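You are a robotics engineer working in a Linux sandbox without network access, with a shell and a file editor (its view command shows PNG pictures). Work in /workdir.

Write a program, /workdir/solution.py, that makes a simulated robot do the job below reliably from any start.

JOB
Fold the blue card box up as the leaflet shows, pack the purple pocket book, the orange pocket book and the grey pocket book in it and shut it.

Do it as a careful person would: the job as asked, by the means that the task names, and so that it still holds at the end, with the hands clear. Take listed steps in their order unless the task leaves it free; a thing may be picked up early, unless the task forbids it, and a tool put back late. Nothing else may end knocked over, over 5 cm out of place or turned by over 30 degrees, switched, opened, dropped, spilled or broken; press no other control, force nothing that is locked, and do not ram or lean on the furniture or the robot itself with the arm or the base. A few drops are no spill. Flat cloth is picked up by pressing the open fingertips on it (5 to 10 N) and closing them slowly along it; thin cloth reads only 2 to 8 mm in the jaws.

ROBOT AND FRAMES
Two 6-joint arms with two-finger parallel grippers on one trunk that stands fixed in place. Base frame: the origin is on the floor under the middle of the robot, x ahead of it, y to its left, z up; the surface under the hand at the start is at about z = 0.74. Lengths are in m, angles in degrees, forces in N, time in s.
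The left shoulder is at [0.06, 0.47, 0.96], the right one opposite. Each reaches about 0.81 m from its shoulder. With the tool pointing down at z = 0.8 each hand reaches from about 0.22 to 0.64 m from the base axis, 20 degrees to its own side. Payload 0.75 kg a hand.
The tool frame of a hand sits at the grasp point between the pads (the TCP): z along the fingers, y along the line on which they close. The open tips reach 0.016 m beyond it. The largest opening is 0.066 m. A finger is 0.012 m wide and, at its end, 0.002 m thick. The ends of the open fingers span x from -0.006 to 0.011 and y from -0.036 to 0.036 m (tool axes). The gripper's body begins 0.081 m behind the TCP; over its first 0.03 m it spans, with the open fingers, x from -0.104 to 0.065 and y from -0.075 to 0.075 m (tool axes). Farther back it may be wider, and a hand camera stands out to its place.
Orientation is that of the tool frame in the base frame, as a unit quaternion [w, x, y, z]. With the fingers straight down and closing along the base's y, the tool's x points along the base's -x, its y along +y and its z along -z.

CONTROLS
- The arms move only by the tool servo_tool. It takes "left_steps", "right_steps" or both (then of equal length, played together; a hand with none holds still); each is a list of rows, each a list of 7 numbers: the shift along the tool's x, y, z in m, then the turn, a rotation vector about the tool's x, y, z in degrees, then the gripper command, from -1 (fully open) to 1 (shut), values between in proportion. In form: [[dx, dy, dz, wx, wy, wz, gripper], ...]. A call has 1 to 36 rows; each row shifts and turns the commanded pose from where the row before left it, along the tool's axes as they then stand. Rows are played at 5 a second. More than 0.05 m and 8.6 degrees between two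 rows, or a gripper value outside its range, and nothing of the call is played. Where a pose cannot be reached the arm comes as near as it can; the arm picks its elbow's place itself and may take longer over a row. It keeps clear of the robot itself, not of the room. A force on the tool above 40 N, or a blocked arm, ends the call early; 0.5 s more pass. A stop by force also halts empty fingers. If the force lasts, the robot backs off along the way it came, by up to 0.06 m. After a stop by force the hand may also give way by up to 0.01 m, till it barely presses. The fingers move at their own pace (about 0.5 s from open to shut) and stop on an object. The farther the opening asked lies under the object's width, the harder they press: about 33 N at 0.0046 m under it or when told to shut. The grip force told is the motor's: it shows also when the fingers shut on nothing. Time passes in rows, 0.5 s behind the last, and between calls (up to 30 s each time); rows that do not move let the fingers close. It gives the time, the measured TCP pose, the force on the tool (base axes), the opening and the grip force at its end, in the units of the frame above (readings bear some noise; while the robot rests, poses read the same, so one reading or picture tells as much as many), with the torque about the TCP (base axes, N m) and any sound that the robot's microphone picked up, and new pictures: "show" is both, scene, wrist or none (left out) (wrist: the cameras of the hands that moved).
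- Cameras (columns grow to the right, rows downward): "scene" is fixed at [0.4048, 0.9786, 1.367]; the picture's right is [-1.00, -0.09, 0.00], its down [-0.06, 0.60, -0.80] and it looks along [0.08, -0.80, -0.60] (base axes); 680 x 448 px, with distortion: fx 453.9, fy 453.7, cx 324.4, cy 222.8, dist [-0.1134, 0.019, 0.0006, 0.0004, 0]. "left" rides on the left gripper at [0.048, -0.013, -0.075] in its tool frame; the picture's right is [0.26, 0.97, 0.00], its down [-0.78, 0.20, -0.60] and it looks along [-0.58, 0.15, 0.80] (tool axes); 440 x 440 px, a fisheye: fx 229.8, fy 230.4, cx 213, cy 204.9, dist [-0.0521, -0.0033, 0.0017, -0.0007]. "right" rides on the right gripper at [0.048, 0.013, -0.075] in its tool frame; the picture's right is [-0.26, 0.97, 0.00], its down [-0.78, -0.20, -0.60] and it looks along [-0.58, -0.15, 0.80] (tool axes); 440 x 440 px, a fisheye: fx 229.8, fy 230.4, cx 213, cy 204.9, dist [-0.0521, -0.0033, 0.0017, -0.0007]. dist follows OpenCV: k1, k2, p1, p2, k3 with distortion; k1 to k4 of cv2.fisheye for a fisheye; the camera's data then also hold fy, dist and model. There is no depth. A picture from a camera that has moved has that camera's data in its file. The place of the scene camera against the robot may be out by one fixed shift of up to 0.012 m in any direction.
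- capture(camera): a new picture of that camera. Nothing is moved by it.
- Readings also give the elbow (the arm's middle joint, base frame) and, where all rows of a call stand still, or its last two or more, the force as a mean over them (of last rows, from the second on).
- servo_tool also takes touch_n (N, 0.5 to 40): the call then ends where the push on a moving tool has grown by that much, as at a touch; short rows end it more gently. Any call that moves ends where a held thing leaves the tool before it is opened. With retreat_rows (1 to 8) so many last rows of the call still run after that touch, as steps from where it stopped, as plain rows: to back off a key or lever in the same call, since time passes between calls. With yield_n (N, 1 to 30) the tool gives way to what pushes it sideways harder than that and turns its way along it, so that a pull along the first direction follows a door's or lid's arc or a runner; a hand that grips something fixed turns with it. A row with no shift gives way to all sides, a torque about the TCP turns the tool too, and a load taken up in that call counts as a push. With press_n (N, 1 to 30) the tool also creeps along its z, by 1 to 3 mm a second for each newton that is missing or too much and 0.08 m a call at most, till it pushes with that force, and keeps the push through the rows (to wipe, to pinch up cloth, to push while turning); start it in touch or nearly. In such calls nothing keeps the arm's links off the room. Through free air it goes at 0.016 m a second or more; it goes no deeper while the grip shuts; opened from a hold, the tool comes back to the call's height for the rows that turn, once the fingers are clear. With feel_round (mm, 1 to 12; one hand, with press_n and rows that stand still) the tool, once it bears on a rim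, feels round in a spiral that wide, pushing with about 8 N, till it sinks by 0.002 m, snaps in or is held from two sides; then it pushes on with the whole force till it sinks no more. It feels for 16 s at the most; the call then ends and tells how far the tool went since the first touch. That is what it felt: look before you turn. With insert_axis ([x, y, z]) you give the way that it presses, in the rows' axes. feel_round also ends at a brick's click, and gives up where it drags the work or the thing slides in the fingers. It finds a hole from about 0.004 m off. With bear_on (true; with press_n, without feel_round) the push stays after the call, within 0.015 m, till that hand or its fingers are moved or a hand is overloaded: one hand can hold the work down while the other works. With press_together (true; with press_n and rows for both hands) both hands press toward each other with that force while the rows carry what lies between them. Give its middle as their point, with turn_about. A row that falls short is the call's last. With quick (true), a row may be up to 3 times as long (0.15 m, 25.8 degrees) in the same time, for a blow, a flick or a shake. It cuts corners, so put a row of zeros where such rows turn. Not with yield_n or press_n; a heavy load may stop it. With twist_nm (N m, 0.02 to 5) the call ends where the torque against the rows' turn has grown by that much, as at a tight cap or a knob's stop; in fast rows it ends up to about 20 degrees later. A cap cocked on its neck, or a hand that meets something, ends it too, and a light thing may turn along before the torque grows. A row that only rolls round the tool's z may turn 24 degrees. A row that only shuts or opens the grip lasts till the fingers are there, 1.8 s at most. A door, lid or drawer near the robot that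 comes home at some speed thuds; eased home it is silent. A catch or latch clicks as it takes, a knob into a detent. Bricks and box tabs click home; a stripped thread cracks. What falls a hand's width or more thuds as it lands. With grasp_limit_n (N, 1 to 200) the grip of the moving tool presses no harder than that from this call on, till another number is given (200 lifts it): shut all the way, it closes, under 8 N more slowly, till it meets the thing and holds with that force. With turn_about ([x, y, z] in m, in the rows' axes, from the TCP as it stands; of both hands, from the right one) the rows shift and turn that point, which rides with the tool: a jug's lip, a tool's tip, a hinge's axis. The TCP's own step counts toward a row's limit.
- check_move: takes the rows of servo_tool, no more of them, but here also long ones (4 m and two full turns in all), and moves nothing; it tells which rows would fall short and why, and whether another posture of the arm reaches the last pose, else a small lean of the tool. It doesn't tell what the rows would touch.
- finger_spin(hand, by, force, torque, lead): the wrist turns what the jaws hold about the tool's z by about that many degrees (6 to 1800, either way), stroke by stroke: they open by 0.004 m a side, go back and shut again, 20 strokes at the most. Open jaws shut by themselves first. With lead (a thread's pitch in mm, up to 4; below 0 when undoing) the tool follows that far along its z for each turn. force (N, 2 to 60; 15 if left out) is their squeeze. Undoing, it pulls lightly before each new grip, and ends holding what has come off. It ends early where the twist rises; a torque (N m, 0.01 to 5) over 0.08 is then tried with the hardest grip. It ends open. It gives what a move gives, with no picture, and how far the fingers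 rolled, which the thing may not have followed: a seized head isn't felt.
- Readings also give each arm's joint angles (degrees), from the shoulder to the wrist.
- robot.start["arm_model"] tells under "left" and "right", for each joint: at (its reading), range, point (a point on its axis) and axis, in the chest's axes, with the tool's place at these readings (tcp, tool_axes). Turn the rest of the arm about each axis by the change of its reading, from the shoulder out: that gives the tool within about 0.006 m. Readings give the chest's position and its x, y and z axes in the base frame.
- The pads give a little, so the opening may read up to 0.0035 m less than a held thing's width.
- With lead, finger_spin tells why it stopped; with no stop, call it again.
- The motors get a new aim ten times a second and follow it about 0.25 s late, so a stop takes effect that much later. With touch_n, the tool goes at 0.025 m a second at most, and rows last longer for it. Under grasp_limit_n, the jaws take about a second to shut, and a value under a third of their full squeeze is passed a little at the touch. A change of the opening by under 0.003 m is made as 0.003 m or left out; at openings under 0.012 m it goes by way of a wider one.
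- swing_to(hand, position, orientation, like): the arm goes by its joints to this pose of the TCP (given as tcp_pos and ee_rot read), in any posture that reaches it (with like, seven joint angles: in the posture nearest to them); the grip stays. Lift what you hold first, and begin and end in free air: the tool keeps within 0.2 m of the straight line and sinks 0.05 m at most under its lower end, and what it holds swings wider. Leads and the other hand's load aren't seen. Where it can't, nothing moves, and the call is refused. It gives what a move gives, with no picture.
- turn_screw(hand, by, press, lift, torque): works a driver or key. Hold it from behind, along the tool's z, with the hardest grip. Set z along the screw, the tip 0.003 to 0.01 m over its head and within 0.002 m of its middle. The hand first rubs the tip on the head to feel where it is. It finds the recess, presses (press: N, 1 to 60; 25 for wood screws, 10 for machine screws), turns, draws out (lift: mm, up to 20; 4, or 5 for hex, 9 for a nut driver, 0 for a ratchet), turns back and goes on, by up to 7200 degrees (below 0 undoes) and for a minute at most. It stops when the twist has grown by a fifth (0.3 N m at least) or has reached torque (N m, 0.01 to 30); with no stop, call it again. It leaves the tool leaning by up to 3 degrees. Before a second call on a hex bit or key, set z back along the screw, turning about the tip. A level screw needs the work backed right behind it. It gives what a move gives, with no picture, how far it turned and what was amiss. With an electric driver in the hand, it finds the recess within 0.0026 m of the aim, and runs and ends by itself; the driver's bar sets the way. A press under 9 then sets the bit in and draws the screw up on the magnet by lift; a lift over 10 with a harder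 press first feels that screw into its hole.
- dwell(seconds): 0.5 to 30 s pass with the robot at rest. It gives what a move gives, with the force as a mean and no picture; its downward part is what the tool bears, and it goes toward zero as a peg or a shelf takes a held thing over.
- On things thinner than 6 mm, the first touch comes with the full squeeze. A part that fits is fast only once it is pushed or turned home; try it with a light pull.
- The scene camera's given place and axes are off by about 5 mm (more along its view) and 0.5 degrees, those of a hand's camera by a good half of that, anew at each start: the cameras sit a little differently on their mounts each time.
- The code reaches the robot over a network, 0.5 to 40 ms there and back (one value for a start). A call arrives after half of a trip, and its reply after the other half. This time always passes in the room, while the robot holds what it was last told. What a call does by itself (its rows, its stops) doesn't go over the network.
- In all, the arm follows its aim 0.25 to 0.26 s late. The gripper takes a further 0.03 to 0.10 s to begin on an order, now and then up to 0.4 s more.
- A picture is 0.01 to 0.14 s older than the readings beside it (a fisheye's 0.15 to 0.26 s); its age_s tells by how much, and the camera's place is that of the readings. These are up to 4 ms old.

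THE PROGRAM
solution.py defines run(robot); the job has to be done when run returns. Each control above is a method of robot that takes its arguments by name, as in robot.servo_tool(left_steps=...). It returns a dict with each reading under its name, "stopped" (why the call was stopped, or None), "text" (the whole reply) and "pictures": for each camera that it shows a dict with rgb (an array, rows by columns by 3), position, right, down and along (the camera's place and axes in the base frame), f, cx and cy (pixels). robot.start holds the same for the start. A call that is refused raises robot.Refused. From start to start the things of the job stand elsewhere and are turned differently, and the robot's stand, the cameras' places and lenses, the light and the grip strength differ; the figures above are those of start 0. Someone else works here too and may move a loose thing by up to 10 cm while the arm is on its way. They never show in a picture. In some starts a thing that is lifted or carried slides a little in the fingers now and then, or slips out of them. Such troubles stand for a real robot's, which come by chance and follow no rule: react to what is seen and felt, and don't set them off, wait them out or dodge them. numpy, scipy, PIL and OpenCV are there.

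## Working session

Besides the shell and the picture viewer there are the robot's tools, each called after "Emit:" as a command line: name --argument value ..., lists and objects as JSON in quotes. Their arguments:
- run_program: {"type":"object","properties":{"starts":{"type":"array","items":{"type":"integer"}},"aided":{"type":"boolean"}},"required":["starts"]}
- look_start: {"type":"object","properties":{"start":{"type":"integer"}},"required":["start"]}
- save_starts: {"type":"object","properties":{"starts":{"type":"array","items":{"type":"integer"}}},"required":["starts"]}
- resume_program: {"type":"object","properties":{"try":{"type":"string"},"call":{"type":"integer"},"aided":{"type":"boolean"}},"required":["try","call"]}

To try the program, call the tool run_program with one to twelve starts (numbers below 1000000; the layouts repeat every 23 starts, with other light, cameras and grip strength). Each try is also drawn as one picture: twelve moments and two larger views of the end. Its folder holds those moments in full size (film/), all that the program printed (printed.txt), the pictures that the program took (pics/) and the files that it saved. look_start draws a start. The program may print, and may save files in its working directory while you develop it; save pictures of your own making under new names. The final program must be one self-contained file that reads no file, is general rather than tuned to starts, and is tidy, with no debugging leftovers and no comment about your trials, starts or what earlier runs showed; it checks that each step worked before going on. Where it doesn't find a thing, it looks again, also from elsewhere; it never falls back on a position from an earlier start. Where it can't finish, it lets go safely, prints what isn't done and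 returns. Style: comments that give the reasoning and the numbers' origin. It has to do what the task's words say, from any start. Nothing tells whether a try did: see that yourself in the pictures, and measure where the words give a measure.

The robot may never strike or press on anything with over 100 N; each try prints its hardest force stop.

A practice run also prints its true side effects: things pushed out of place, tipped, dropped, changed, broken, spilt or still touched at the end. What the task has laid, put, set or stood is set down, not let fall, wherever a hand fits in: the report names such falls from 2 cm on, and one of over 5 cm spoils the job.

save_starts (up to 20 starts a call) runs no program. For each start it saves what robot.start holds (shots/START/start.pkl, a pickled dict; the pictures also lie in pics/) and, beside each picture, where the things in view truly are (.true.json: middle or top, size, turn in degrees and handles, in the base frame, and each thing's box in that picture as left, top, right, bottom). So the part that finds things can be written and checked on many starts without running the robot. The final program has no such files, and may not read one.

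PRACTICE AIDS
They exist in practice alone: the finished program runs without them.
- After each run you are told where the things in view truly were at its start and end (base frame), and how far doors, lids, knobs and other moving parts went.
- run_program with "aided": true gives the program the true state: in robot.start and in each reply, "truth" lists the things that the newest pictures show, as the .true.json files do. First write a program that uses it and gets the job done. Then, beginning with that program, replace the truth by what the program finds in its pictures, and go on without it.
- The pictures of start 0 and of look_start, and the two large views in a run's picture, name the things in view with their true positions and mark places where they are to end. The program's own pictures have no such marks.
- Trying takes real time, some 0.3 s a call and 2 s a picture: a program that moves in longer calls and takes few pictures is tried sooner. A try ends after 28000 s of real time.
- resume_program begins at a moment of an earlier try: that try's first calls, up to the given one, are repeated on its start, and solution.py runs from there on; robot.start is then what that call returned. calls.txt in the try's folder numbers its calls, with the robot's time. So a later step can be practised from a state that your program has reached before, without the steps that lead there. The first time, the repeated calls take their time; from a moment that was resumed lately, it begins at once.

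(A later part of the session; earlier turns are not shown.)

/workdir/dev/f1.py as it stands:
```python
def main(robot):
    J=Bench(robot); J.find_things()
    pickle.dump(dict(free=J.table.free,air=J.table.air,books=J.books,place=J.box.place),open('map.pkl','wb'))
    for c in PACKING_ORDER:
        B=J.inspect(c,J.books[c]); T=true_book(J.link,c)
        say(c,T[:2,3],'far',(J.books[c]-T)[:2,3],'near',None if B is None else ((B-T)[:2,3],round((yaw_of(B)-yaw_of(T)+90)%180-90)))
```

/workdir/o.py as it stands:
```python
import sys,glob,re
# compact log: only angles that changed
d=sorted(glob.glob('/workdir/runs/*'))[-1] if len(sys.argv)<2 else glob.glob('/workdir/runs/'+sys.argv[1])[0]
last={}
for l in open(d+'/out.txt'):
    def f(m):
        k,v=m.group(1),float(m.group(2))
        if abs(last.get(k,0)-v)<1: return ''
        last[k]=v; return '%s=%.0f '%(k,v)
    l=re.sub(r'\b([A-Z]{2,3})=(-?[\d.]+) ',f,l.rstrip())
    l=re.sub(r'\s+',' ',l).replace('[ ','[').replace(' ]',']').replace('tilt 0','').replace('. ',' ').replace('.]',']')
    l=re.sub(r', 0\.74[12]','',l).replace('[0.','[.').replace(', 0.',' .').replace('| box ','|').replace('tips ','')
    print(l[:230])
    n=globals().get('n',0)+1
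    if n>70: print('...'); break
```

Emit:
run_program --starts '[5,8,4,21]' --aided true

```text
start 5: the program ran to its end; ended at 32 s after 19 calls; force stops 0; side effects: none; picture: runs/056_start5/film.png
truly, at the start (base frame, m): blue card box middle [0.381, 0.414, 0.741], turned -109.0 degrees; purple pocket book middle [0.481, 0.163, 0.748], turned -104.0 degrees; blue card box inside top [0.383, 0.413, 0.743], turned -109.0 degrees; orange pocket book middle [0.403, 0.043, 0.748], turned 153.0 degrees; grey pocket book middle [0.42, -0.129, 0.748], turned 119.0 degrees; letter i block middle [0.304, -0.028, 0.752], turned -76.0 degrees; blue card box right side middle [0.338, 0.29, 0.741], turned to 0.0 degrees (shut 90.0, open 0.0); blue card box right back ear middle [0.421, 0.262, 0.741], turned to 0.0 degrees (shut 90.0, open 0.0); blue card box back wall middle [0.464, 0.385, 0.741], turned to -0.0 degrees (shut 90.0, open 0.0); blue card box right front ear middle [0.253, 0.319, 0.741], turned to -0.0 degrees (shut 90.0, open 0.0); blue card box front wall middle [0.297, 0.442, 0.741], turned to -0.0 degrees (shut 90.0, open 0.0); blue card box wall top middle [0.272, 0.451, 0.741], turned to -0.0 degrees (shut 90.0, open 0.0); blue card box right lid wing middle [0.507, 0.244, 0.741], turned to 0.0 degrees (shut 90.0, open 0.0); blue card box lid middle [0.543, 0.358, 0.741], turned to -0.0 degrees (shut 90.0, open 0.0); blue card box inner wall middle [0.246, 0.46, 0.741], turned to -0.0 degrees (shut 90.0, open 0.0); blue card box left side middle [0.423, 0.537, 0.741], turned to 0.0 degrees (shut 90.0, open 0.0)
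truly, at the end (base frame, m): blue card box middle [0.381, 0.414, 0.741], turned -109.0 degrees; purple pocket book middle [0.481, 0.163, 0.748], turned -104.0 degrees; blue card box inside top [0.383, 0.413, 0.743], turned -109.0 degrees; orange pocket book middle [0.403, 0.043, 0.748], turned 153.0 degrees; grey pocket book middle [0.42, -0.129, 0.748], turned 119.0 degrees; blue card box back wall middle [0.464, 0.385, 0.741], turned to -0.0 degrees (shut 90.0, open 0.0); blue card box front wall middle [0.297, 0.442, 0.741], turned to -0.0 degrees (shut 90.0, open 0.0); blue card box right side middle [0.338, 0.29, 0.741], turned to 0.0 degrees (shut 90.0, open 0.0); blue card box left side middle [0.423, 0.537, 0.741], turned to 0.0 degrees (shut 90.0, open 0.0); blue card box right back ear middle [0.421, 0.262, 0.741], turned to 0.0 degrees (shut 90.0, open 0.0); blue card box wall top middle [0.272, 0.451, 0.741], turned to -0.0 degrees (shut 90.0, open 0.0); blue card box lid middle [0.543, 0.358, 0.741], turned to -0.0 degrees (shut 90.0, open 0.0); blue card box left back ear middle [0.506, 0.508, 0.741], turned to 0.0 degrees (shut 90.0, open 0.0); blue card box inner wall middle [0.246, 0.46, 0.741], turned to -0.0 degrees (shut 90.0, open 0.0); blue card box right front ear middle [0.253, 0.319, 0.741], turned to -0.0 degrees (shut 90.0, open 0.0); blue card box left front ear middle [0.338, 0.566, 0.741], turned to -0.0 degrees (shut 90.0, open 0.0)
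truly, parts that move: blue card box right side turns from 90 (shut) to 0 (open) degrees: 0 at the start, 0 to 0 on the way, 0 at the end; blue card box right back ear turns from 90 (shut) to 0 (open) degrees: 0 at the start, 0 to 0 on the way, 0 at the end; blue card box back wall turns from 90 (shut) to 0 (open) degrees: -0 at the start, -0 to -0 on the way, -0 at the end; blue card box right front ear turns from 90 (shut) to 0 (open) degrees: -0 at the start, -0 to -0 on the way, -0 at the end; blue card box front wall turns from 90 (shut) to 0 (open) degrees: -0 at the start, -0 to -0 on the way, -0 at the end; blue card box wall top turns from 90 (shut) to 0 (open) degrees: -0 at the start, -0 to -0 on the way, -0 at the end; blue card box right lid wing turns from 90 (shut) to 0 (open) degrees: 0 at the start, 0 to 0 on the way, 0 at the end; blue card box lid turns from 90 (shut) to 0 (open) degrees: -0 at the start, -0 to -0 on the way, -0 at the end
EXC

start 8: the program ran to its end; ended at 30 s after 19 calls; force stops 0; side effects: none; picture: runs/056_start8/film.png
truly, at the start (base frame, m): blue card box middle [0.47, 0.047, 0.741], turned 66.0 degrees; purple pocket book middle [0.59, -0.184, 0.748], turned 111.0 degrees; blue card box inside top [0.469, 0.047, 0.743], turned 66.0 degrees; orange pocket book middle [0.402, -0.191, 0.748], turned 105.0 degrees; grey pocket book middle [0.325, -0.317, 0.748], turned 49.0 degrees; letter i block middle [0.28, -0.232, 0.752], turned -81.0 degrees; blue card box lid middle [0.314, 0.117, 0.741], turned to -0.0 degrees (shut 90.0, open 0.0); blue card box left lid wing middle [0.262, 0.009, 0.741], turned to 0.0 degrees (shut 90.0, open 0.0); blue card box lid flap middle [0.242, 0.149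, 0.741], turned to 0.0 degrees (shut 90.0, open 0.0); letter r block middle [0.52, -0.383, 0.752], turned -89.0 degrees; blue card box back wall middle [0.39, 0.083, 0.741], turned to -0.0 degrees (shut 90.0, open 0.0); blue card box left back ear middle [0.337, -0.036, 0.741], turned to 0.0 degrees (shut 90.0, open 0.0); blue card box left front ear middle [0.499, -0.109, 0.741], turned to -0.0 degrees (shut 90.0, open 0.0); blue card box left side middle [0.417, -0.073, 0.741], turned to 0.0 degrees (shut 90.0, open 0.0); star block middle [0.59, -0.383, 0.752], turned -88.0 degrees; blue card box right lid wing middle [0.36, 0.227, 0.741], turned to 0.0 degrees (shut 90.0, open 0.0)
truly, at the end (base frame, m): blue card box middle [0.47, 0.047, 0.741], turned 66.0 degrees; purple pocket book middle [0.59, -0.184, 0.748], turned 111.0 degrees; blue card box inside top [0.469, 0.047, 0.743], turned 66.0 degrees; orange pocket book middle [0.402, -0.191, 0.748], turned 105.0 degrees; grey pocket book middle [0.325, -0.317, 0.748], turned 49.0 degrees; blue card box back wall middle [0.39, 0.083, 0.741], turned to -0.0 degrees (shut 90.0, open 0.0); blue card box front wall middle [0.551, 0.011, 0.741], turned to -0.0 degrees (shut 90.0, open 0.0); blue card box right side middle [0.524, 0.166, 0.741], turned to 0.0 degrees (shut 90.0, open 0.0); blue card box lid middle [0.314, 0.117, 0.741], turned to -0.0 degrees (shut 90.0, open 0.0); blue card box right back ear middle [0.443, 0.202, 0.741], turned to 0.0 degrees (shut 90.0, open 0.0); blue card box left side middle [0.417, -0.073, 0.741], turned to 0.0 degrees (shut 90.0, open 0.0); blue card box left back ear middle [0.337, -0.036, 0.741], turned to 0.0 degrees (shut 90.0, open 0.0); blue card box wall top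 middle [0.576, -0.001, 0.741], turned to -0.0 degrees (shut 90.0, open 0.0); blue card box right lid wing middle [0.36, 0.227, 0.741], turned to 0.0 degrees (shut 90.0, open 0.0); blue card box right front ear middle [0.606, 0.129, 0.741], turned to -0.0 degrees (shut 90.0, open 0.0); blue card box inner wall middle [0.6, -0.012, 0.741], turned to -0.0 degrees (shut 90.0, open 0.0)
truly, parts that move: blue card box lid turns from 90 (shut) to 0 (open) degrees: -0 at the start, -0 to -0 on the way, -0 at the end; blue card box left lid wing turns from 90 (shut) to 0 (open) degrees: 0 at the start, 0 to 0 on the way, 0 at the end; blue card box lid flap turns from 90 (shut) to 0 (open) degrees: 0 at the start, 0 to 0 on the way, 0 at the end; blue card box back wall turns from 90 (shut) to 0 (open) degrees: -0 at the start, -0 to -0 on the way, -0 at the end; blue card box left back ear turns from 90 (shut) to 0 (open) degrees: 0 at the start, 0 to 0 on the way, 0 at the end; blue card box left front ear turns from 90 (shut) to 0 (open) degrees: -0 at the start, -0 to -0 on the way, -0 at the end; blue card box left side turns from 90 (shut) to 0 (open) degrees: 0 at the start, 0 to 0 on the way, 0 at the end; blue card box right lid wing turns from 90 (shut) to 0 (open) degrees: 0 at the start, 0 to 0 on the way, 0 at the end
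EXC

start 4: the program ran to its end; ended at 31 s after 19 calls; force stops 0; side effects: none; picture: runs/056_start4/film.png
truly, at the start (base frame, m): blue card box middle [0.367, 0.157, 0.741], turned -74.0 degrees; purple pocket book middle [0.413, -0.101, 0.748], turned 72.0 degrees; blue card box inside top [0.369, 0.157, 0.743], turned -74.0 degrees; orange pocket book middle [0.335, -0.221, 0.748], turned 152.0 degrees; grey pocket book middle [0.337, -0.456, 0.748], turned 105.0 degrees; blue card box right front ear middle [0.318, 0.006, 0.741], turned to -0.0 degrees (shut 90.0, open 0.0); blue card box right side middle [0.404, 0.031, 0.741], turned to 0.0 degrees (shut 90.0, open 0.0); blue card box front wall middle [0.283, 0.132, 0.741], turned to -0.0 degrees (shut 90.0, open 0.0); blue card box wall top middle [0.256, 0.124, 0.741], turned to -0.0 degrees (shut 90.0, open 0.0); blue card box inner wall middle [0.231, 0.117, 0.741], turned to -0.0 degrees (shut 90.0, open 0.0); blue card box right back ear middle [0.488, 0.056, 0.741], turned to 0.0 degrees (shut 90.0, open 0.0); blue card box back wall middle [0.452, 0.182, 0.741], turned to -0.0 degrees (shut 90.0, open 0.0); blue card box left front ear middle [0.244, 0.257, 0.741], turned to -0.0 degrees (shut 90.0, open 0.0); blue card box left side middle [0.33, 0.282, 0.741], turned to 0.0 degrees (shut 90.0, open 0.0); letter i block middle [0.245, -0.217, 0.752], turned -88.0 degrees; blue card box right lid wing middle [0.568, 0.091, 0.741], turned to 0.0 degrees (shut 90.0, open 0.0)
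truly, at the end (base frame, m): blue card box middle [0.367, 0.157, 0.741], turned -74.0 degrees; purple pocket book middle [0.413, -0.101, 0.748], turned 72.0 degrees; blue card box inside top [0.369, 0.157, 0.743], turned -74.0 degrees; orange pocket book middle [0.335, -0.221, 0.748], turned 152.0 degrees; grey pocket book middle [0.337, -0.456, 0.748], turned 105.0 degrees; blue card box back wall middle [0.452, 0.182, 0.741], turned to -0.0 degrees (shut 90.0, open 0.0); blue card box left side middle [0.33, 0.282, 0.741], turned to 0.0 degrees (shut 90.0, open 0.0); blue card box front wall middle [0.283, 0.132, 0.741], turned to -0.0 degrees (shut 90.0, open 0.0); blue card box left back ear middle [0.415, 0.307, 0.741], turned to 0.0 degrees (shut 90.0, open 0.0); blue card box wall top middle [0.256, 0.124, 0.741], turned to -0.0 degrees (shut 90.0, open 0.0); blue card box lid middle [0.532, 0.205, 0.741], turned to -0.0 degrees (shut 90.0, open 0.0); blue card box left front ear middle [0.244, 0.257, 0.741], turned to -0.0 degrees (shut 90.0, open 0.0); blue card box right side middle [0.404, 0.031, 0.741], turned to 0.0 degrees (shut 90.0, open 0.0); blue card box inner wall middle [0.231, 0.117, 0.741], turned to -0.0 degrees (shut 90.0, open 0.0); blue card box right back ear middle [0.488, 0.056, 0.741], turned to 0.0 degrees (shut 90.0, open 0.0); blue card box left lid wing middle [0.501, 0.321, 0.741], turned to 0.0 degrees (shut 90.0, open 0.0)
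truly, parts that move: blue card box right front ear turns from 90 (shut) to 0 (open) degrees: -0 at the start, -0 to -0 on the way, -0 at the end; blue card box right side turns from 90 (shut) to 0 (open) degrees: 0 at the start, 0 to 0 on the way, 0 at the end; blue card box front wall turns from 90 (shut) to 0 (open) degrees: -0 at the start, -0 to -0 on the way, -0 at the end; blue card box wall top turns from 90 (shut) to 0 (open) degrees: -0 at the start, -0 to -0 on the way, -0 at the end; blue card box inner wall turns from 90 (shut) to 0 (open) degrees: -0 at the start, -0 to -0 on the way, -0 at the end; blue card box right back ear turns from 90 (shut) to 0 (open) degrees: 0 at the start, 0 to 0 on the way, 0 at the end; blue card box back wall turns from 90 (shut) to 0 (open) degrees: -0 at the start, -0 to -0 on the way, -0 at the end; blue card box left front ear turns from 90 (shut) to 0 (open) degrees: -0 at the start, -0 to -0 on the way, -0 at the end
EXC

start 21: the program ran to its end; ended at 31 s after 19 calls; force stops 0; side effects: none; picture: runs/056_start21/film.png
truly, at the start (base frame, m): blue card box middle [0.499, 0.335, 0.741], turned 107.0 degrees; purple pocket book middle [0.458, -0.039, 0.748], turned 88.0 degrees; blue card box inside top [0.497, 0.335, 0.743], turned 107.0 degrees; orange pocket book middle [0.578, 0.107, 0.748], turned 177.0 degrees; grey pocket book middle [0.358, -0.144, 0.748], turned 144.0 degrees; blue card box back wall middle [0.414, 0.31, 0.741], turned to -0.0 degrees (shut 90.0, open 0.0); blue card box right back ear middle [0.377, 0.435, 0.741], turned to 0.0 degrees (shut 90.0, open 0.0); blue card box lid middle [0.335, 0.286, 0.741], turned to 0.0 degrees (shut 90.0, open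 0.0); blue card box right side middle [0.461, 0.46, 0.741], turned to 0.0 degrees (shut 90.0, open 0.0); blue card box front wall middle [0.583, 0.361, 0.741], turned to -0.0 degrees (shut 90.0, open 0.0); blue card box right lid wing middle [0.297, 0.399, 0.741], turned to 0.0 degrees (shut 90.0, open 0.0); blue card box left back ear middle [0.452, 0.185, 0.741], turned to 0.0 degrees (shut 90.0, open 0.0); blue card box left side middle [0.536, 0.21, 0.741], turned to 0.0 degrees (shut 90.0, open 0.0); blue card box wall top middle [0.609, 0.369, 0.741], turned to -0.0 degrees (shut 90.0, open 0.0); blue card box right front ear middle [0.547, 0.486, 0.741], turned to -0.0 degrees (shut 90.0, open 0.0); blue card box left lid wing middle [0.367, 0.17, 0.741], turned to 0.0 degrees (shut 90.0, open 0.0)
truly, at the end (base frame, m): blue card box middle [0.499, 0.335, 0.741], turned 107.0 degrees; purple pocket book middle [0.458, -0.039, 0.748], turned 88.0 degrees; blue card box inside top [0.497, 0.335, 0.743], turned 107.0 degrees; orange pocket book middle [0.578, 0.107, 0.748], turned 177.0 degrees; grey pocket book middle [0.358, -0.144, 0.748], turned 144.0 degrees; blue card box back wall middle [0.414, 0.31, 0.741], turned to -0.0 degrees (shut 90.0, open 0.0); blue card box front wall middle [0.583, 0.361, 0.741], turned to -0.0 degrees (shut 90.0, open 0.0); blue card box left side middle [0.536, 0.21, 0.741], turned to 0.0 degrees (shut 90.0, open 0.0); blue card box right side middle [0.461, 0.46, 0.741], turned to 0.0 degrees (shut 90.0, open 0.0); blue card box lid middle [0.335, 0.286, 0.741], turned to 0.0 degrees (shut 90.0, open 0.0); blue card box left back ear middle [0.452, 0.185, 0.741], turned to 0.0 degrees (shut 90.0, open 0.0); blue card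 box right back ear middle [0.377, 0.435, 0.741], turned to 0.0 degrees (shut 90.0, open 0.0); blue card box wall top middle [0.609, 0.369, 0.741], turned to -0.0 degrees (shut 90.0, open 0.0); blue card box inner wall middle [0.635, 0.376, 0.741], turned to -0.0 degrees (shut 90.0, open 0.0); blue card box left front ear middle [0.622, 0.236, 0.741], turned to -0.0 degrees (shut 90.0, open 0.0); blue card box right front ear middle [0.547, 0.486, 0.741], turned to -0.0 degrees (shut 90.0, open 0.0)
truly, parts that move: blue card box back wall turns from 90 (shut) to 0 (open) degrees: -0 at the start, -0 to -0 on the way, -0 at the end; blue card box right back ear turns from 90 (shut) to 0 (open) degrees: 0 at the start, 0 to 0 on the way, 0 at the end; blue card box lid turns from 90 (shut) to 0 (open) degrees: 0 at the start, 0 to 0 on the way, 0 at the end; blue card box right side turns from 90 (shut) to 0 (open) degrees: 0 at the start, 0 to 0 on the way, 0 at the end; blue card box front wall turns from 90 (shut) to 0 (open) degrees: -0 at the start, -0 to -0 on the way, -0 at the end; blue card box right lid wing turns from 90 (shut) to 0 (open) degrees: 0 at the start, 0 to 0 on the way, 0 at the end; blue card box left back ear turns from 90 (shut) to 0 (open) degrees: 0 at the start, 0 to 0 on the way, 0 at the end; blue card box left side turns from 90 (shut) to 0 (open) degrees: 0 at the start, 0 to 0 on the way, 0 at the end
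EXC
```

```bash
cd /workdir && for d in $(ls runs | tail -4); do echo $d; python3 o.py $d; done
```

```text
056_start21
#19 left 8 14 4.444629012698701 [-0.03 0.27 -0.54 0.36 1.1 1.08] [51.1 -14.28 -77.29]
#19 Traceback (most recent call last):
 File "solution.py", line 1150, in run
 try: main(robot)
 ~~~~^^^^^^^
 File "solution.py", line 1182, in main
 J=Bench(robot); J.find_things()
 ~~~~~~~~~~~~~^^
 File "solution.py", line 963, in find_things
 place, cameras = self.survey(self.left, place, 30)
 ~~~~~~~~~~~^^^^^^^^^^^^^^^^^^^^^^
 File "solution.py", line 955, in survey
 raise Failed("the views of the blank do not agree")
<run_path>.Failed: the views of the blank do not agree

056_start4
#19 left 8 14 4.601371262897476 [-0.14 -0.25 0.27 -0.05 -0.15 -0.54] [50.24 -11.64 -76.88]
#19 Traceback (most recent call last):
 File "solution.py", line 1150, in run
 try: main(robot)
 ~~~~^^^^^^^
 File "solution.py", line 1182, in main
 J=Bench(robot); J.find_things()
 ~~~~~~~~~~~~~^^
 File "solution.py", line 963, in find_things
 place, cameras = self.survey(self.left, place, 30)
 ~~~~~~~~~~~^^^^^^^^^^^^^^^^^^^^^^
 File "solution.py", line 955, in survey
 raise Failed("the views of the blank do not agree")
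<run_path>.Failed: the views of the blank do not agree

056_start5
#19 left 8 14 4.166003992448584 [-0.07 -0.05 0.03 3.05 -0.01 -1.64] [47.94 -13.39 -70.06]
#19 Traceback (most recent call last):
 File "solution.py", line 1150, in run
 try: main(robot)
 ~~~~^^^^^^^
 File "solution.py", line 1182, in main
 J=Bench(robot); J.find_things()
 ~~~~~~~~~~~~~^^
 File "solution.py", line 963, in find_things
 place, cameras = self.survey(self.left, place, 30)
 ~~~~~~~~~~~^^^^^^^^^^^^^^^^^^^^^^
 File "solution.py", line 955, in survey
 raise Failed("the views of the blank do not agree")
<run_path>.Failed: the views of the blank do not agree

056_start8
#19 left 8 14 7.3368827464911455 [.02 -0.16 0.05 0.87 0.61 1.71] [45.79 -11.56 -70.71]
#19 Traceback (most recent call last):
 File "solution.py", line 1150, in run
 try: main(robot)
 ~~~~^^^^^^^
 File "solution.py", line 1182, in main
 J=Bench(robot); J.find_things()
 ~~~~~~~~~~~~~^^
 File "solution.py", line 963, in find_things
 place, cameras = self.survey(self.left, place, 30)
 ~~~~~~~~~~~^^^^^^^^^^^^^^^^^^^^^^
 File "solution.py", line 955, in survey
 raise Failed("the views of the blank do not agree")
<run_path>.Failed: the views of the blank do not agree
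```

```bash
cd /workdir && ls && wc -l src/* dev/harness.py dev/job0.py dev/f1.py && cat mk.py o.py L.py && cat src/10_base.py src/20_arm.py
```

```text
L.py
cam.py
dev
fin0.py
fin1.py
fit0.py
fit1.py
fit2.py
fit3.py
fit4.py
fit5.py
idfit.py
idfit2.py
idfit3.py
kfit.py
mk.py
o.py
o.sh
pics
runs
sheet.py
shots
solution.py
src
src_old
start0
t1.py
t2.py
t3.py
t4.py
v
  123 src/10_base.py
  301 src/20_arm.py
   59 src/30_cam.py
   72 src/35_box.py
  146 src/40_blank.py
   57 src/45_books.py
  147 src/50_survey.py
  210 src/60_bench.py
   64 dev/harness.py
  200 dev/job0.py
    6 dev/f1.py
 1385 total
import sys,glob,pickle,base64,zlib
# mk.py experiment [run_dir checkpoint]
s=''.join(open(f).read() for f in sorted(glob.glob('src/*.py')))+open('dev/harness.py').read()
if len(sys.argv)>2:
    S=pickle.load(open(f'runs/{sys.argv[2]}/states.pkl','rb'))[sys.argv[3]]
    s+='RESUME=%r\n'%base64.b64encode(zlib.compress(pickle.dumps(S))); print('resume',sys.argv[2],'call',S['n'])
else: s+='RESUME=None\n'
open('solution.py','w').write(s+open(sys.argv[1]).read())
import sys,glob,re
# compact log: only angles that changed
d=sorted(glob.glob('/workdir/runs/*'))[-1] if len(sys.argv)<2 else glob.glob('/workdir/runs/'+sys.argv[1])[0]
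last={}
for l in open(d+'/out.txt'):
    def f(m):
        k,v=m.group(1),float(m.group(2))
        if abs(last.get(k,0)-v)<1: return ''
        last[k]=v; return '%s=%.0f '%(k,v)
    l=re.sub(r'\b([A-Z]{2,3})=(-?[\d.]+) ',f,l.rstrip())
    l=re.sub(r'\s+',' ',l).replace('[ ','[').replace(' ]',']').replace('tilt 0','').replace('. ',' ').replace('.]',']')
    l=re.sub(r', 0\.74[12]','',l).replace('[0.','[.').replace(', 0.',' .').replace('| box ','|').replace('tips ','')
    print(l[:230])
    n=globals().get('n',0)+1
    if n>70: print('...'); break
import glob
exec(''.join(open(f).read() for f in sorted(glob.glob('/workdir/src/*.py')))+open('/workdir/dev/harness.py').read())
import json
def last(): return sorted(glob.glob('/workdir/runs/*'))[-1]
def truth0(i):
    T={}
    for c in ['scene','left','right']:
        for t in json.load(open(f'/workdir/shots/{i}/pics/000_{c}.true.json'))['things']: T[t['name'].replace('blue card box','').strip() or 'box']=t
    return T
def start(i): return pickle.load(open(f'/workdir/shots/{i}/start.pkl','rb'))
import copy
import re

import cv2
import numpy as np
from scipy.ndimage import map_coordinates
from scipy.spatial.transform import Rotation

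# Lengths are in mm and angles in degrees throughout; only the robot's calls use metres.
TABLE = 740.0
X, Y, Z = np.eye(3)


class Failed(Exception):
    """A step that did not work and cannot be repaired."""


class Stopped(Failed):
    """A move that the robot cut short."""


def vec(*values):
    return np.array(values, float)


def unit(v):
    return np.asarray(v, float) / np.linalg.norm(v)


def sin(a):
    return np.sin(np.radians(a))


def cos(a):
    return np.cos(np.radians(a))


def atan2(y, x):
    return np.degrees(np.arctan2(y, x))


def wrap(a):
    return (a + 180.0) % 360.0 - 180.0


def rot_x(a):
    c, s = cos(a), sin(a)
    return np.array([[1, 0, 0], [0, c, -s], [0, s, c]])


def rot_y(a):
    c, s = cos(a), sin(a)
    return np.array([[c, 0, s], [0, 1, 0], [-s, 0, c]])


def rot_z(a):
    c, s = cos(a), sin(a)
    return np.array([[c, -s, 0], [s, c, 0], [0, 0, 1]])


def rot(turn):
    return cv2.Rodrigues(np.radians(np.asarray(turn, float)))[0]


def turn_of(R):
    return np.degrees(Rotation.from_matrix(R).as_rotvec())


def pose(R=np.eye(3), p=(0, 0, 0)):
    T = np.eye(4)
    T[:3, :3], T[:3, 3] = R, p
    return T


def inverse(T):
    return pose(T[:3, :3].T, -T[:3, :3].T @ T[:3, 3])


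def apply(T, points):
    return np.asarray(points, float) @ T[:3, :3].T + T[:3, 3]


def about(point, R):
    """The turn R about a point."""
    return pose(R, point - R @ point)


def on_table(x, y, yaw):
    return pose(rot_z(yaw), (x, y, TABLE))


def yaw_of(T):
    return atan2(T[1, 0], T[0, 0])


def blend(A, B, u):
    turn = turn_of(A[:3, :3].T @ B[:3, :3])
    return pose(A[:3, :3] @ rot(turn * u), A[:3, 3] + (B[:3, 3] - A[:3, 3]) * u)


def apart(A, B):
    """Distance and angle between two poses."""
    return np.linalg.norm(A[:3, 3] - B[:3, 3]), np.linalg.norm(turn_of(A[:3, :3].T @ B[:3, :3]))


def axes(z, y):
    """Orientation with the given z axis and, as nearly as may be, the given y axis."""
    z = unit(z)
    y = unit(np.asarray(y, float) - z * (z @ y))
    return np.column_stack([np.cross(y, z), y, z])


def gauss_newton(residuals, x, rounds=5, robust=3.0):
    """Least squares on whitened residuals; those beyond `robust` sigma count less and less."""
    x = np.array(x, float)
    for n in range(rounds):
        e = residuals(x)
        J = np.column_stack([(residuals(x + d) - e) / 1e-3 for d in 1e-3 * np.eye(len(x))])
        w = 1 / (1 + (e / robust) ** 2) if n > 1 else np.ones(len(e))
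        x -= np.linalg.solve(J.T @ (J * w[:, None]), J.T @ (w * e))
    return x


# ------------------------------------------------------------------------------------------ arms

# Link lengths and joint ranges as robot.start["arm_model"] gives them. The upper arm is cranked.
UPPER_ARM, CRANK, FOREARM, HAND = 305.85, 11.227, 300.0, 199.7
JOINT_MIN = vec(-175, -104, 2, -175, -105, -175)
JOINT_MAX = vec(175, 70, 178, 175, 126, 175)
WIDE = 66.0
# The middle of a fingertip's end in the tool frame, and the corner of it that the camera sees,
# which lies 1.8 mm outside the gripping face.
TIP = vec(2.3, 0, 16.5)
TIP_CORNER = vec(7.4, 1.8, 17.0)
# Friction makes each joint rest this far behind its command; at the shoulder it grows with the
# load. Shoulder and elbow also sag under the arm's weight (degrees, and degrees per N m).
PLAY = vec(0.12, 0.05, 0.38, 0.2, 0.26, 0.2)
PLAY_PER_LOAD = vec(0, 0.09, 0, 0, 0, 0)
SAG_PER_LOAD = vec(0, 0.1, 0.1, 0.3, 0.3, 0)
GIVE = vec(0.5, 0.22, 0.25, 0.6, 0.6, 0)

DOWN = axes(-Z, Y)


def tool_at(point, R, local=TIP):
    """The tool pose with orientation R that puts a point of the tool at a given place."""
    return pose(R, np.asarray(point, float) - R @ local)


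def finger(side, opening, margin=0):
    """Points round a finger, in the tool frame. It grows wider and thicker towards the hand."""
    return np.array([(TIP[0] + x * (7 + 22 * u + margin), side * (opening / 2 + y), TIP[2] + margin - 97 * u)
                     for u in np.linspace(0, 1, 5) for x in (-1, 1) for y in (-margin, 3 + 39 * u + margin)])


# The open fingers, the camera and its counterpart, and the wrist.
HAND_POINTS = np.vstack([finger(-1, WIDE), finger(1, WIDE),
                         [(x, y, z) for x in (-104, 65) for y in (-30, 30) for z in (-70, -111)],
                         [(x, y, -230) for x in (-40, 40) for y in (-40, 40)]])
# The robot's own stand reaches this far forward and this high.
STAND_FRONT, STAND_TOP = 180.0, 845.0


class Arm:
    """One arm: its kinematics, the errors of its readings, and moves that allow for friction."""

    def __init__(self, link, name):
        self.link, self.name = link, name
        self.sign = 1 if name == "right" else -1
        self.shoulder = vec(60, -470 * self.sign, 960)
        self.offsets = np.zeros(6)      # true joint angles minus their readings
        self.bias = np.zeros((2, 6))    # lag not yet in the model, moving down and moving up
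        self.heading = np.zeros(6)      # the way each joint last moved
        self.push = np.zeros(3)         # the force that the fingertips are to exert, in N
        self.opening = link.reply[name + "_opening"] * 1000
        self.aim = self.reading()       # the joint readings that the last row was to bring
        self.command = self.aim - self.lag(self.aim, self.heading)
        picture = link.robot.start["pictures"][name]
        self.given_mount = inverse(self.forward(self.reading())) @ Camera(picture).pose
        self.mount = self.given_mount

    def chain(self, q):
        """The tool's pose, the elbow, the wrist and the six joint axes."""
        turret = rot_z(self.sign * q[0])
        elbow = self.shoulder + UPPER_ARM * (turret @ rot_y(q[1] + CRANK))[:, 2]
        forearm = turret @ rot_y(q[1] + q[2])
        wrist = elbow + FOREARM * forearm[:, 2]
        rolled = forearm @ rot_z(self.sign * q[3])
        R = rolled @ rot_y(q[4]) @ rot_z(self.sign * q[5])
        joint_axes = np.array([self.sign * Z, turret[:, 1], turret[:, 1],
                               self.sign * forearm[:, 2], rolled[:, 1], self.sign * R[:, 2]])
        return pose(R, wrist + HAND * R[:, 2]), elbow, wrist, joint_axes

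    def forward(self, q):
        return self.chain(q)[0]

    def joints(self, T, near=None):
        """Joint angles for a tool pose, elbow up; None if it is too far away."""
        w = T[:3, 3] - HAND * T[:3, 2] - self.shoulder
        d = np.linalg.norm(w)
        if not 20 < d < UPPER_ARM + FOREARM - 0.1:
            return None
        yaw, slope = atan2(w[1], w[0]), atan2(np.hypot(w[0], w[1]), w[2])
        upper = slope - np.degrees(np.arccos((UPPER_ARM**2 + d * d - FOREARM**2) / (2 * UPPER_ARM * d)))
        fore = slope + np.degrees(np.arccos((FOREARM**2 + d * d - UPPER_ARM**2) / (2 * FOREARM * d)))
        M = (rot_z(yaw) @ rot_y(fore)).T @ T[:3, :3]
        pitch = np.degrees(np.arccos(np.clip(M[2, 2], -1, 1)))
        roll, spin = self.sign * atan2(M[1, 2], M[0, 2]), self.sign * atan2(M[2, 1], -M[2, 0])
        first = [self.sign * yaw, upper - CRANK, fore - upper + CRANK]
        options = [vec(*first, roll, pitch, spin), vec(*first, roll + 180, -pitch, spin + 180)]
        if near is None:
            return options[0]
        return min((near + wrap(q - near) for q in options), key=lambda q: np.abs(q - near).sum())

    def ease(self, poses):
        """The room, in degrees or mm, that is left at the tightest pose of a path; below 0 it fails."""
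        room, q = np.inf, None
        for T in poses:
            q = self.joints(T, q)
            if q is None:
                return -100.0
            hand = apply(T, HAND_POINTS)
            stand = np.maximum(hand[:, 0] - STAND_FRONT, hand[:, 2] - STAND_TOP).min()
            # The elbow and the wrist also keep away from their stretched, singular postures.
            room = min(room, stand, *(q - JOINT_MIN), *(JOINT_MAX - q), q[2] - 20, q[4] - 12)
            if room < 0:
                break
        return room

    def reading(self):
        """The joint readings, sharpened with the TCP position, which is told more finely."""
        reply = self.link.reply
        q = np.delete(np.array(reply[self.name + "_joint angles"], float), 2)
        T, elbow, wrist, joint_axes = self.chain(q)
        pivots = np.array([self.shoulder, self.shoulder, elbow, wrist, wrist, wrist])
        J = np.radians(np.cross(joint_axes, T[:3, 3] - pivots)).T
        miss = np.array(reply[self.name + "_tcp_pos"]) * 1000 - T[:3, 3]
        return q + np.linalg.solve(J.T @ J + 4 * np.eye(6), J.T @ miss)

    def pose(self):
        """Where the tool truly is."""
        return self.forward(self.reading() + self.offsets)

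    def gap(self):
        return self.link.reply[self.name + "_opening"] * 1000

    def lag(self, q, heading):
        """Reading minus command for joints that came to rest moving the given way."""
        T, elbow, wrist, joint_axes = self.chain(q)
        pivots = np.array([self.shoulder, self.shoulder, elbow, wrist, wrist, wrist])
        contact = (joint_axes * np.cross(apply(T, TIP) - pivots, -self.push / 1000)).sum(1)
        load = np.zeros(6)
        # Upper arm, forearm and hand: rough masses in kg, their centres, the joints that bear them.
        for mass, centre, n in ((0.8, 0.3 * self.shoulder + 0.7 * elbow, 2),
                                (0.75, 0.45 * elbow + 0.55 * wrist, 3),
                                (0.9, wrist + T[:3, :3] @ vec(-20, 0, 80), 6)):
            load[:n] += (joint_axes * np.cross(centre - pivots, -0.00981 * mass * Z)).sum(1)[:n]
        bias = self.bias[0] * (1 - heading) / 2 + self.bias[1] * (1 + heading) / 2
        return SAG_PER_LOAD * load + GIVE * contact - heading * (PLAY + PLAY_PER_LOAD * np.abs(load + contact)) + bias

    def commands(self, stops, speed, turn_speed):
        """Joint and grip commands that take the true tool through (pose, opening) stops.

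        Speeds are per row."""
        here, steps = self.forward(self.aim + self.offsets), []
        for goal, opening in stops:
            self.opening = self.opening if opening is None else opening
            distance, angle = apart(here, goal)
            count = int(max(1, np.ceil(distance / speed - 0.01), np.ceil(angle / turn_speed - 0.01)))
            for n in range(1, count + 1):
                q = self.joints(blend(here, goal, n / count), self.aim + self.offsets)
                if q is None:
                    raise Failed("a pose is out of the %s arm's reach" % self.name)
                change = q - self.offsets - self.aim
                # A joint that has next to nothing to do stays put, held by its friction.
                moves = np.abs(change) > 0.05
                self.heading = np.where(moves, np.sign(change), self.heading)
                self.aim = self.aim + change * moves
                steps.append((self.aim - self.lag(self.aim, self.heading), self.grip()))
            here = goal
        return steps

    def grip(self):
        return float(np.clip(1 - 2 * self.opening / WIDE, -1, 1))

    def rows_to(self, command, grip):
        step = inverse(self.forward(self.command)) @ self.forward(command)
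        self.command = command
        shift, turn = step[:3, 3] / 1000, turn_of(step[:3, :3])
        parts = int(max(1, np.ceil(np.linalg.norm(shift) / 0.049), np.ceil(np.linalg.norm(turn) / 8.5)))
        return [[float(v) for v in (*np.round([*rot(turn * n / parts).T @ shift, *turn], 7) / parts, grip)]
                for n in range(parts)]

    def follow(self, stops, speed=30.0, turn_speed=6.0, rest=0, push=(0, 0, 0), **options):
        """Play a path through (pose, opening) stops while the fingertips push with a force."""
        self.push = np.asarray(push, float)
        steps = self.commands(stops, speed, turn_speed)
        steps += steps[-1:] * rest
        while steps:
            rows, done = [], []
            for count, step in enumerate(steps):
                if len(rows) > 33:
                    break
                rows += self.rows_to(*step)
                done += [count + 1] * (len(rows) - len(done))
            reply = self.link.call("servo_tool", **{self.name + "_steps": rows}, **options)
            stopped = reply["stopped"]
            if not stopped and "out of reach" in reply["text"]:
                self.aim = self.reading()
                self.command = self.aim - self.lag(self.aim, self.heading)
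                raise Stopped("the %s arm fell short of a pose" % self.name)
            if stopped:
                # The robot then takes the measured pose as its command. Card that slides off a
                # finger also ends a call, which does no harm: the path goes on from that row.
                self.command = self.reading()
                if "left the tool" not in stopped:
                    self.aim = self.command
                    raise Stopped("the %s arm was %s" % (self.name, stopped))
                row = re.search(r"row (\d+)", stopped)
                done = done[:int(row.group(1))] if row else done
            steps = steps[done[-1]:]

    def learn_lag(self):
        """After a move through free air, what is left of the error belongs to the lag."""
        q = self.reading()
        left = np.clip(q - self.command - self.lag(q, self.heading), -0.5, 0.5)
        for j, way in enumerate(self.heading):
            if way:
                self.bias[int(way > 0), j] += 0.6 * left[j]
                self.bias[int(way < 0), j] += 0.15 * left[j]
        self.aim = q

    def move(self, goal, opening=None, within=None, **options):
        """Go straight to a pose; with `within`, correct until the fingertips are that near."""
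        # The last stretch is slow, or the joints overshoot and stick anywhere within their play.
        here = self.forward(self.aim + self.offsets)
        distance, angle = apart(here, goal)
        share = 1 / max(distance / 3, angle / 0.7, 1)
        ease = [(blend(here, goal, 1 - n * share), opening) for n in (4, 1) if n * share < 1]
        self.follow(ease + [(goal, opening)], **options)
        self.learn_lag()
        for _ in range(4 if within else 0):
            if np.linalg.norm(apply(self.pose(), TIP) - apply(goal, TIP)) < within:
                break
            self.follow([(goal, None)])
            self.learn_lag()

    def here(self):
        """The pose that the last move was to bring."""
        return self.forward(self.aim + self.offsets)

    def rise(self, height, opening=None):
        """Go straight up until the fingertips are at least this far over the table."""
        here = self.here()
        self.follow([(pose(p=Z * max(0, TABLE + height - apply(here, TIP)[2])) @ here, opening)])

    def travel(self, goal, opening=None):
        """Swing to a pose joint by joint, the fingertips never below the lower end of the way."""
        here = self.here()
        start, end = self.aim + self.offsets, self.joints(goal)
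        if end is None:
            raise Failed("a pose is out of the %s arm's reach" % self.name)
        floor = min(apply(here, TIP)[2], apply(goal, TIP)[2])
        way = [self.forward(start + (end - start) * u) for u in np.linspace(0, 1, 101)]
        stops = [here]
        for T in way:
            T = pose(p=Z * max(0, floor - apply(T, TIP)[2])) @ T
            distance, angle = apart(stops[-1], T)
            if distance > 35 or angle > 5.5:
                stops.append(T)
        self.follow([(T, opening) for T in stops[1:] + [goal]], speed=48, turn_speed=8.4)

    def view_pose(self, target, distance, across):
        """The most upright pose that puts a point in the picture's clear part, beyond the fingers.

        The jaws lie along `across`; None if there is no such pose."""
        tangent = unit(np.cross(target - self.shoulder, Z))
        for lean in range(0, 51, 10):
            options = [tool_at(target, rot(tangent * lean) @ axes(-Z, way * np.asarray(across)), vec(20, 0, distance))
                       for way in (1, -1)]
            options = [T for T in options if self.ease([T]) > 5]
            if options:
                return min(options, key=lambda T: np.abs(self.joints(T) - self.aim).max())
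        return None

    def go(self, goal, height, opening=None):
        """Rise to a height over the table, unless the goal is near, and swing to above the goal."""
        here = self.here()
        if apart(here, goal)[1] > 12 or np.linalg.norm((apply(here, TIP) - apply(goal, TIP))[:2]) > 12:
            self.rise(height)
            self.travel(pose(p=Z * max(0, TABLE + height - apply(goal, TIP)[2])) @ goal, opening)

    def park(self):
        """High in front of its own shoulder the arm is out of the other's way."""
        self.go(tool_at((280, self.shoulder[1], TABLE + 280), DOWN), 200)

    def look(self):
        """A picture from the hand's camera, placed where the calibration puts it."""
        # The picture is up to 0.26 s old, so the arm first comes fully to rest.
        reply = self.link.call("servo_tool", show="wrist", **{self.name + "_steps": [[0.0] * 6 + [self.grip()]]})
        camera = Camera(reply["pictures"][self.name])
        camera.joints = self.reading()
        camera.opening = reply[self.name + "_opening"] * 1000
        camera.pose = self.pose() @ self.mount
        # In strong light the fingers look brown, so they are blacked out.
        camera.rgb = camera.raw.copy()
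        for side in (-1, 1):
            pixels = camera.project(finger(side, camera.opening, 3), self.mount)
            cv2.fillConvexPoly(camera.rgb, cv2.convexHull(pixels.astype(np.int32)), (0, 0, 0))
        return camera


class Link:
    """The robot's calls, keeping the latest readings."""

    def __init__(self, robot):
        self.robot, self.reply = robot, robot.start

    def call(self, control, **arguments):
        reply = getattr(self.robot, control)(**arguments)
        self.reply = {**self.reply, **reply}
        return reply
```

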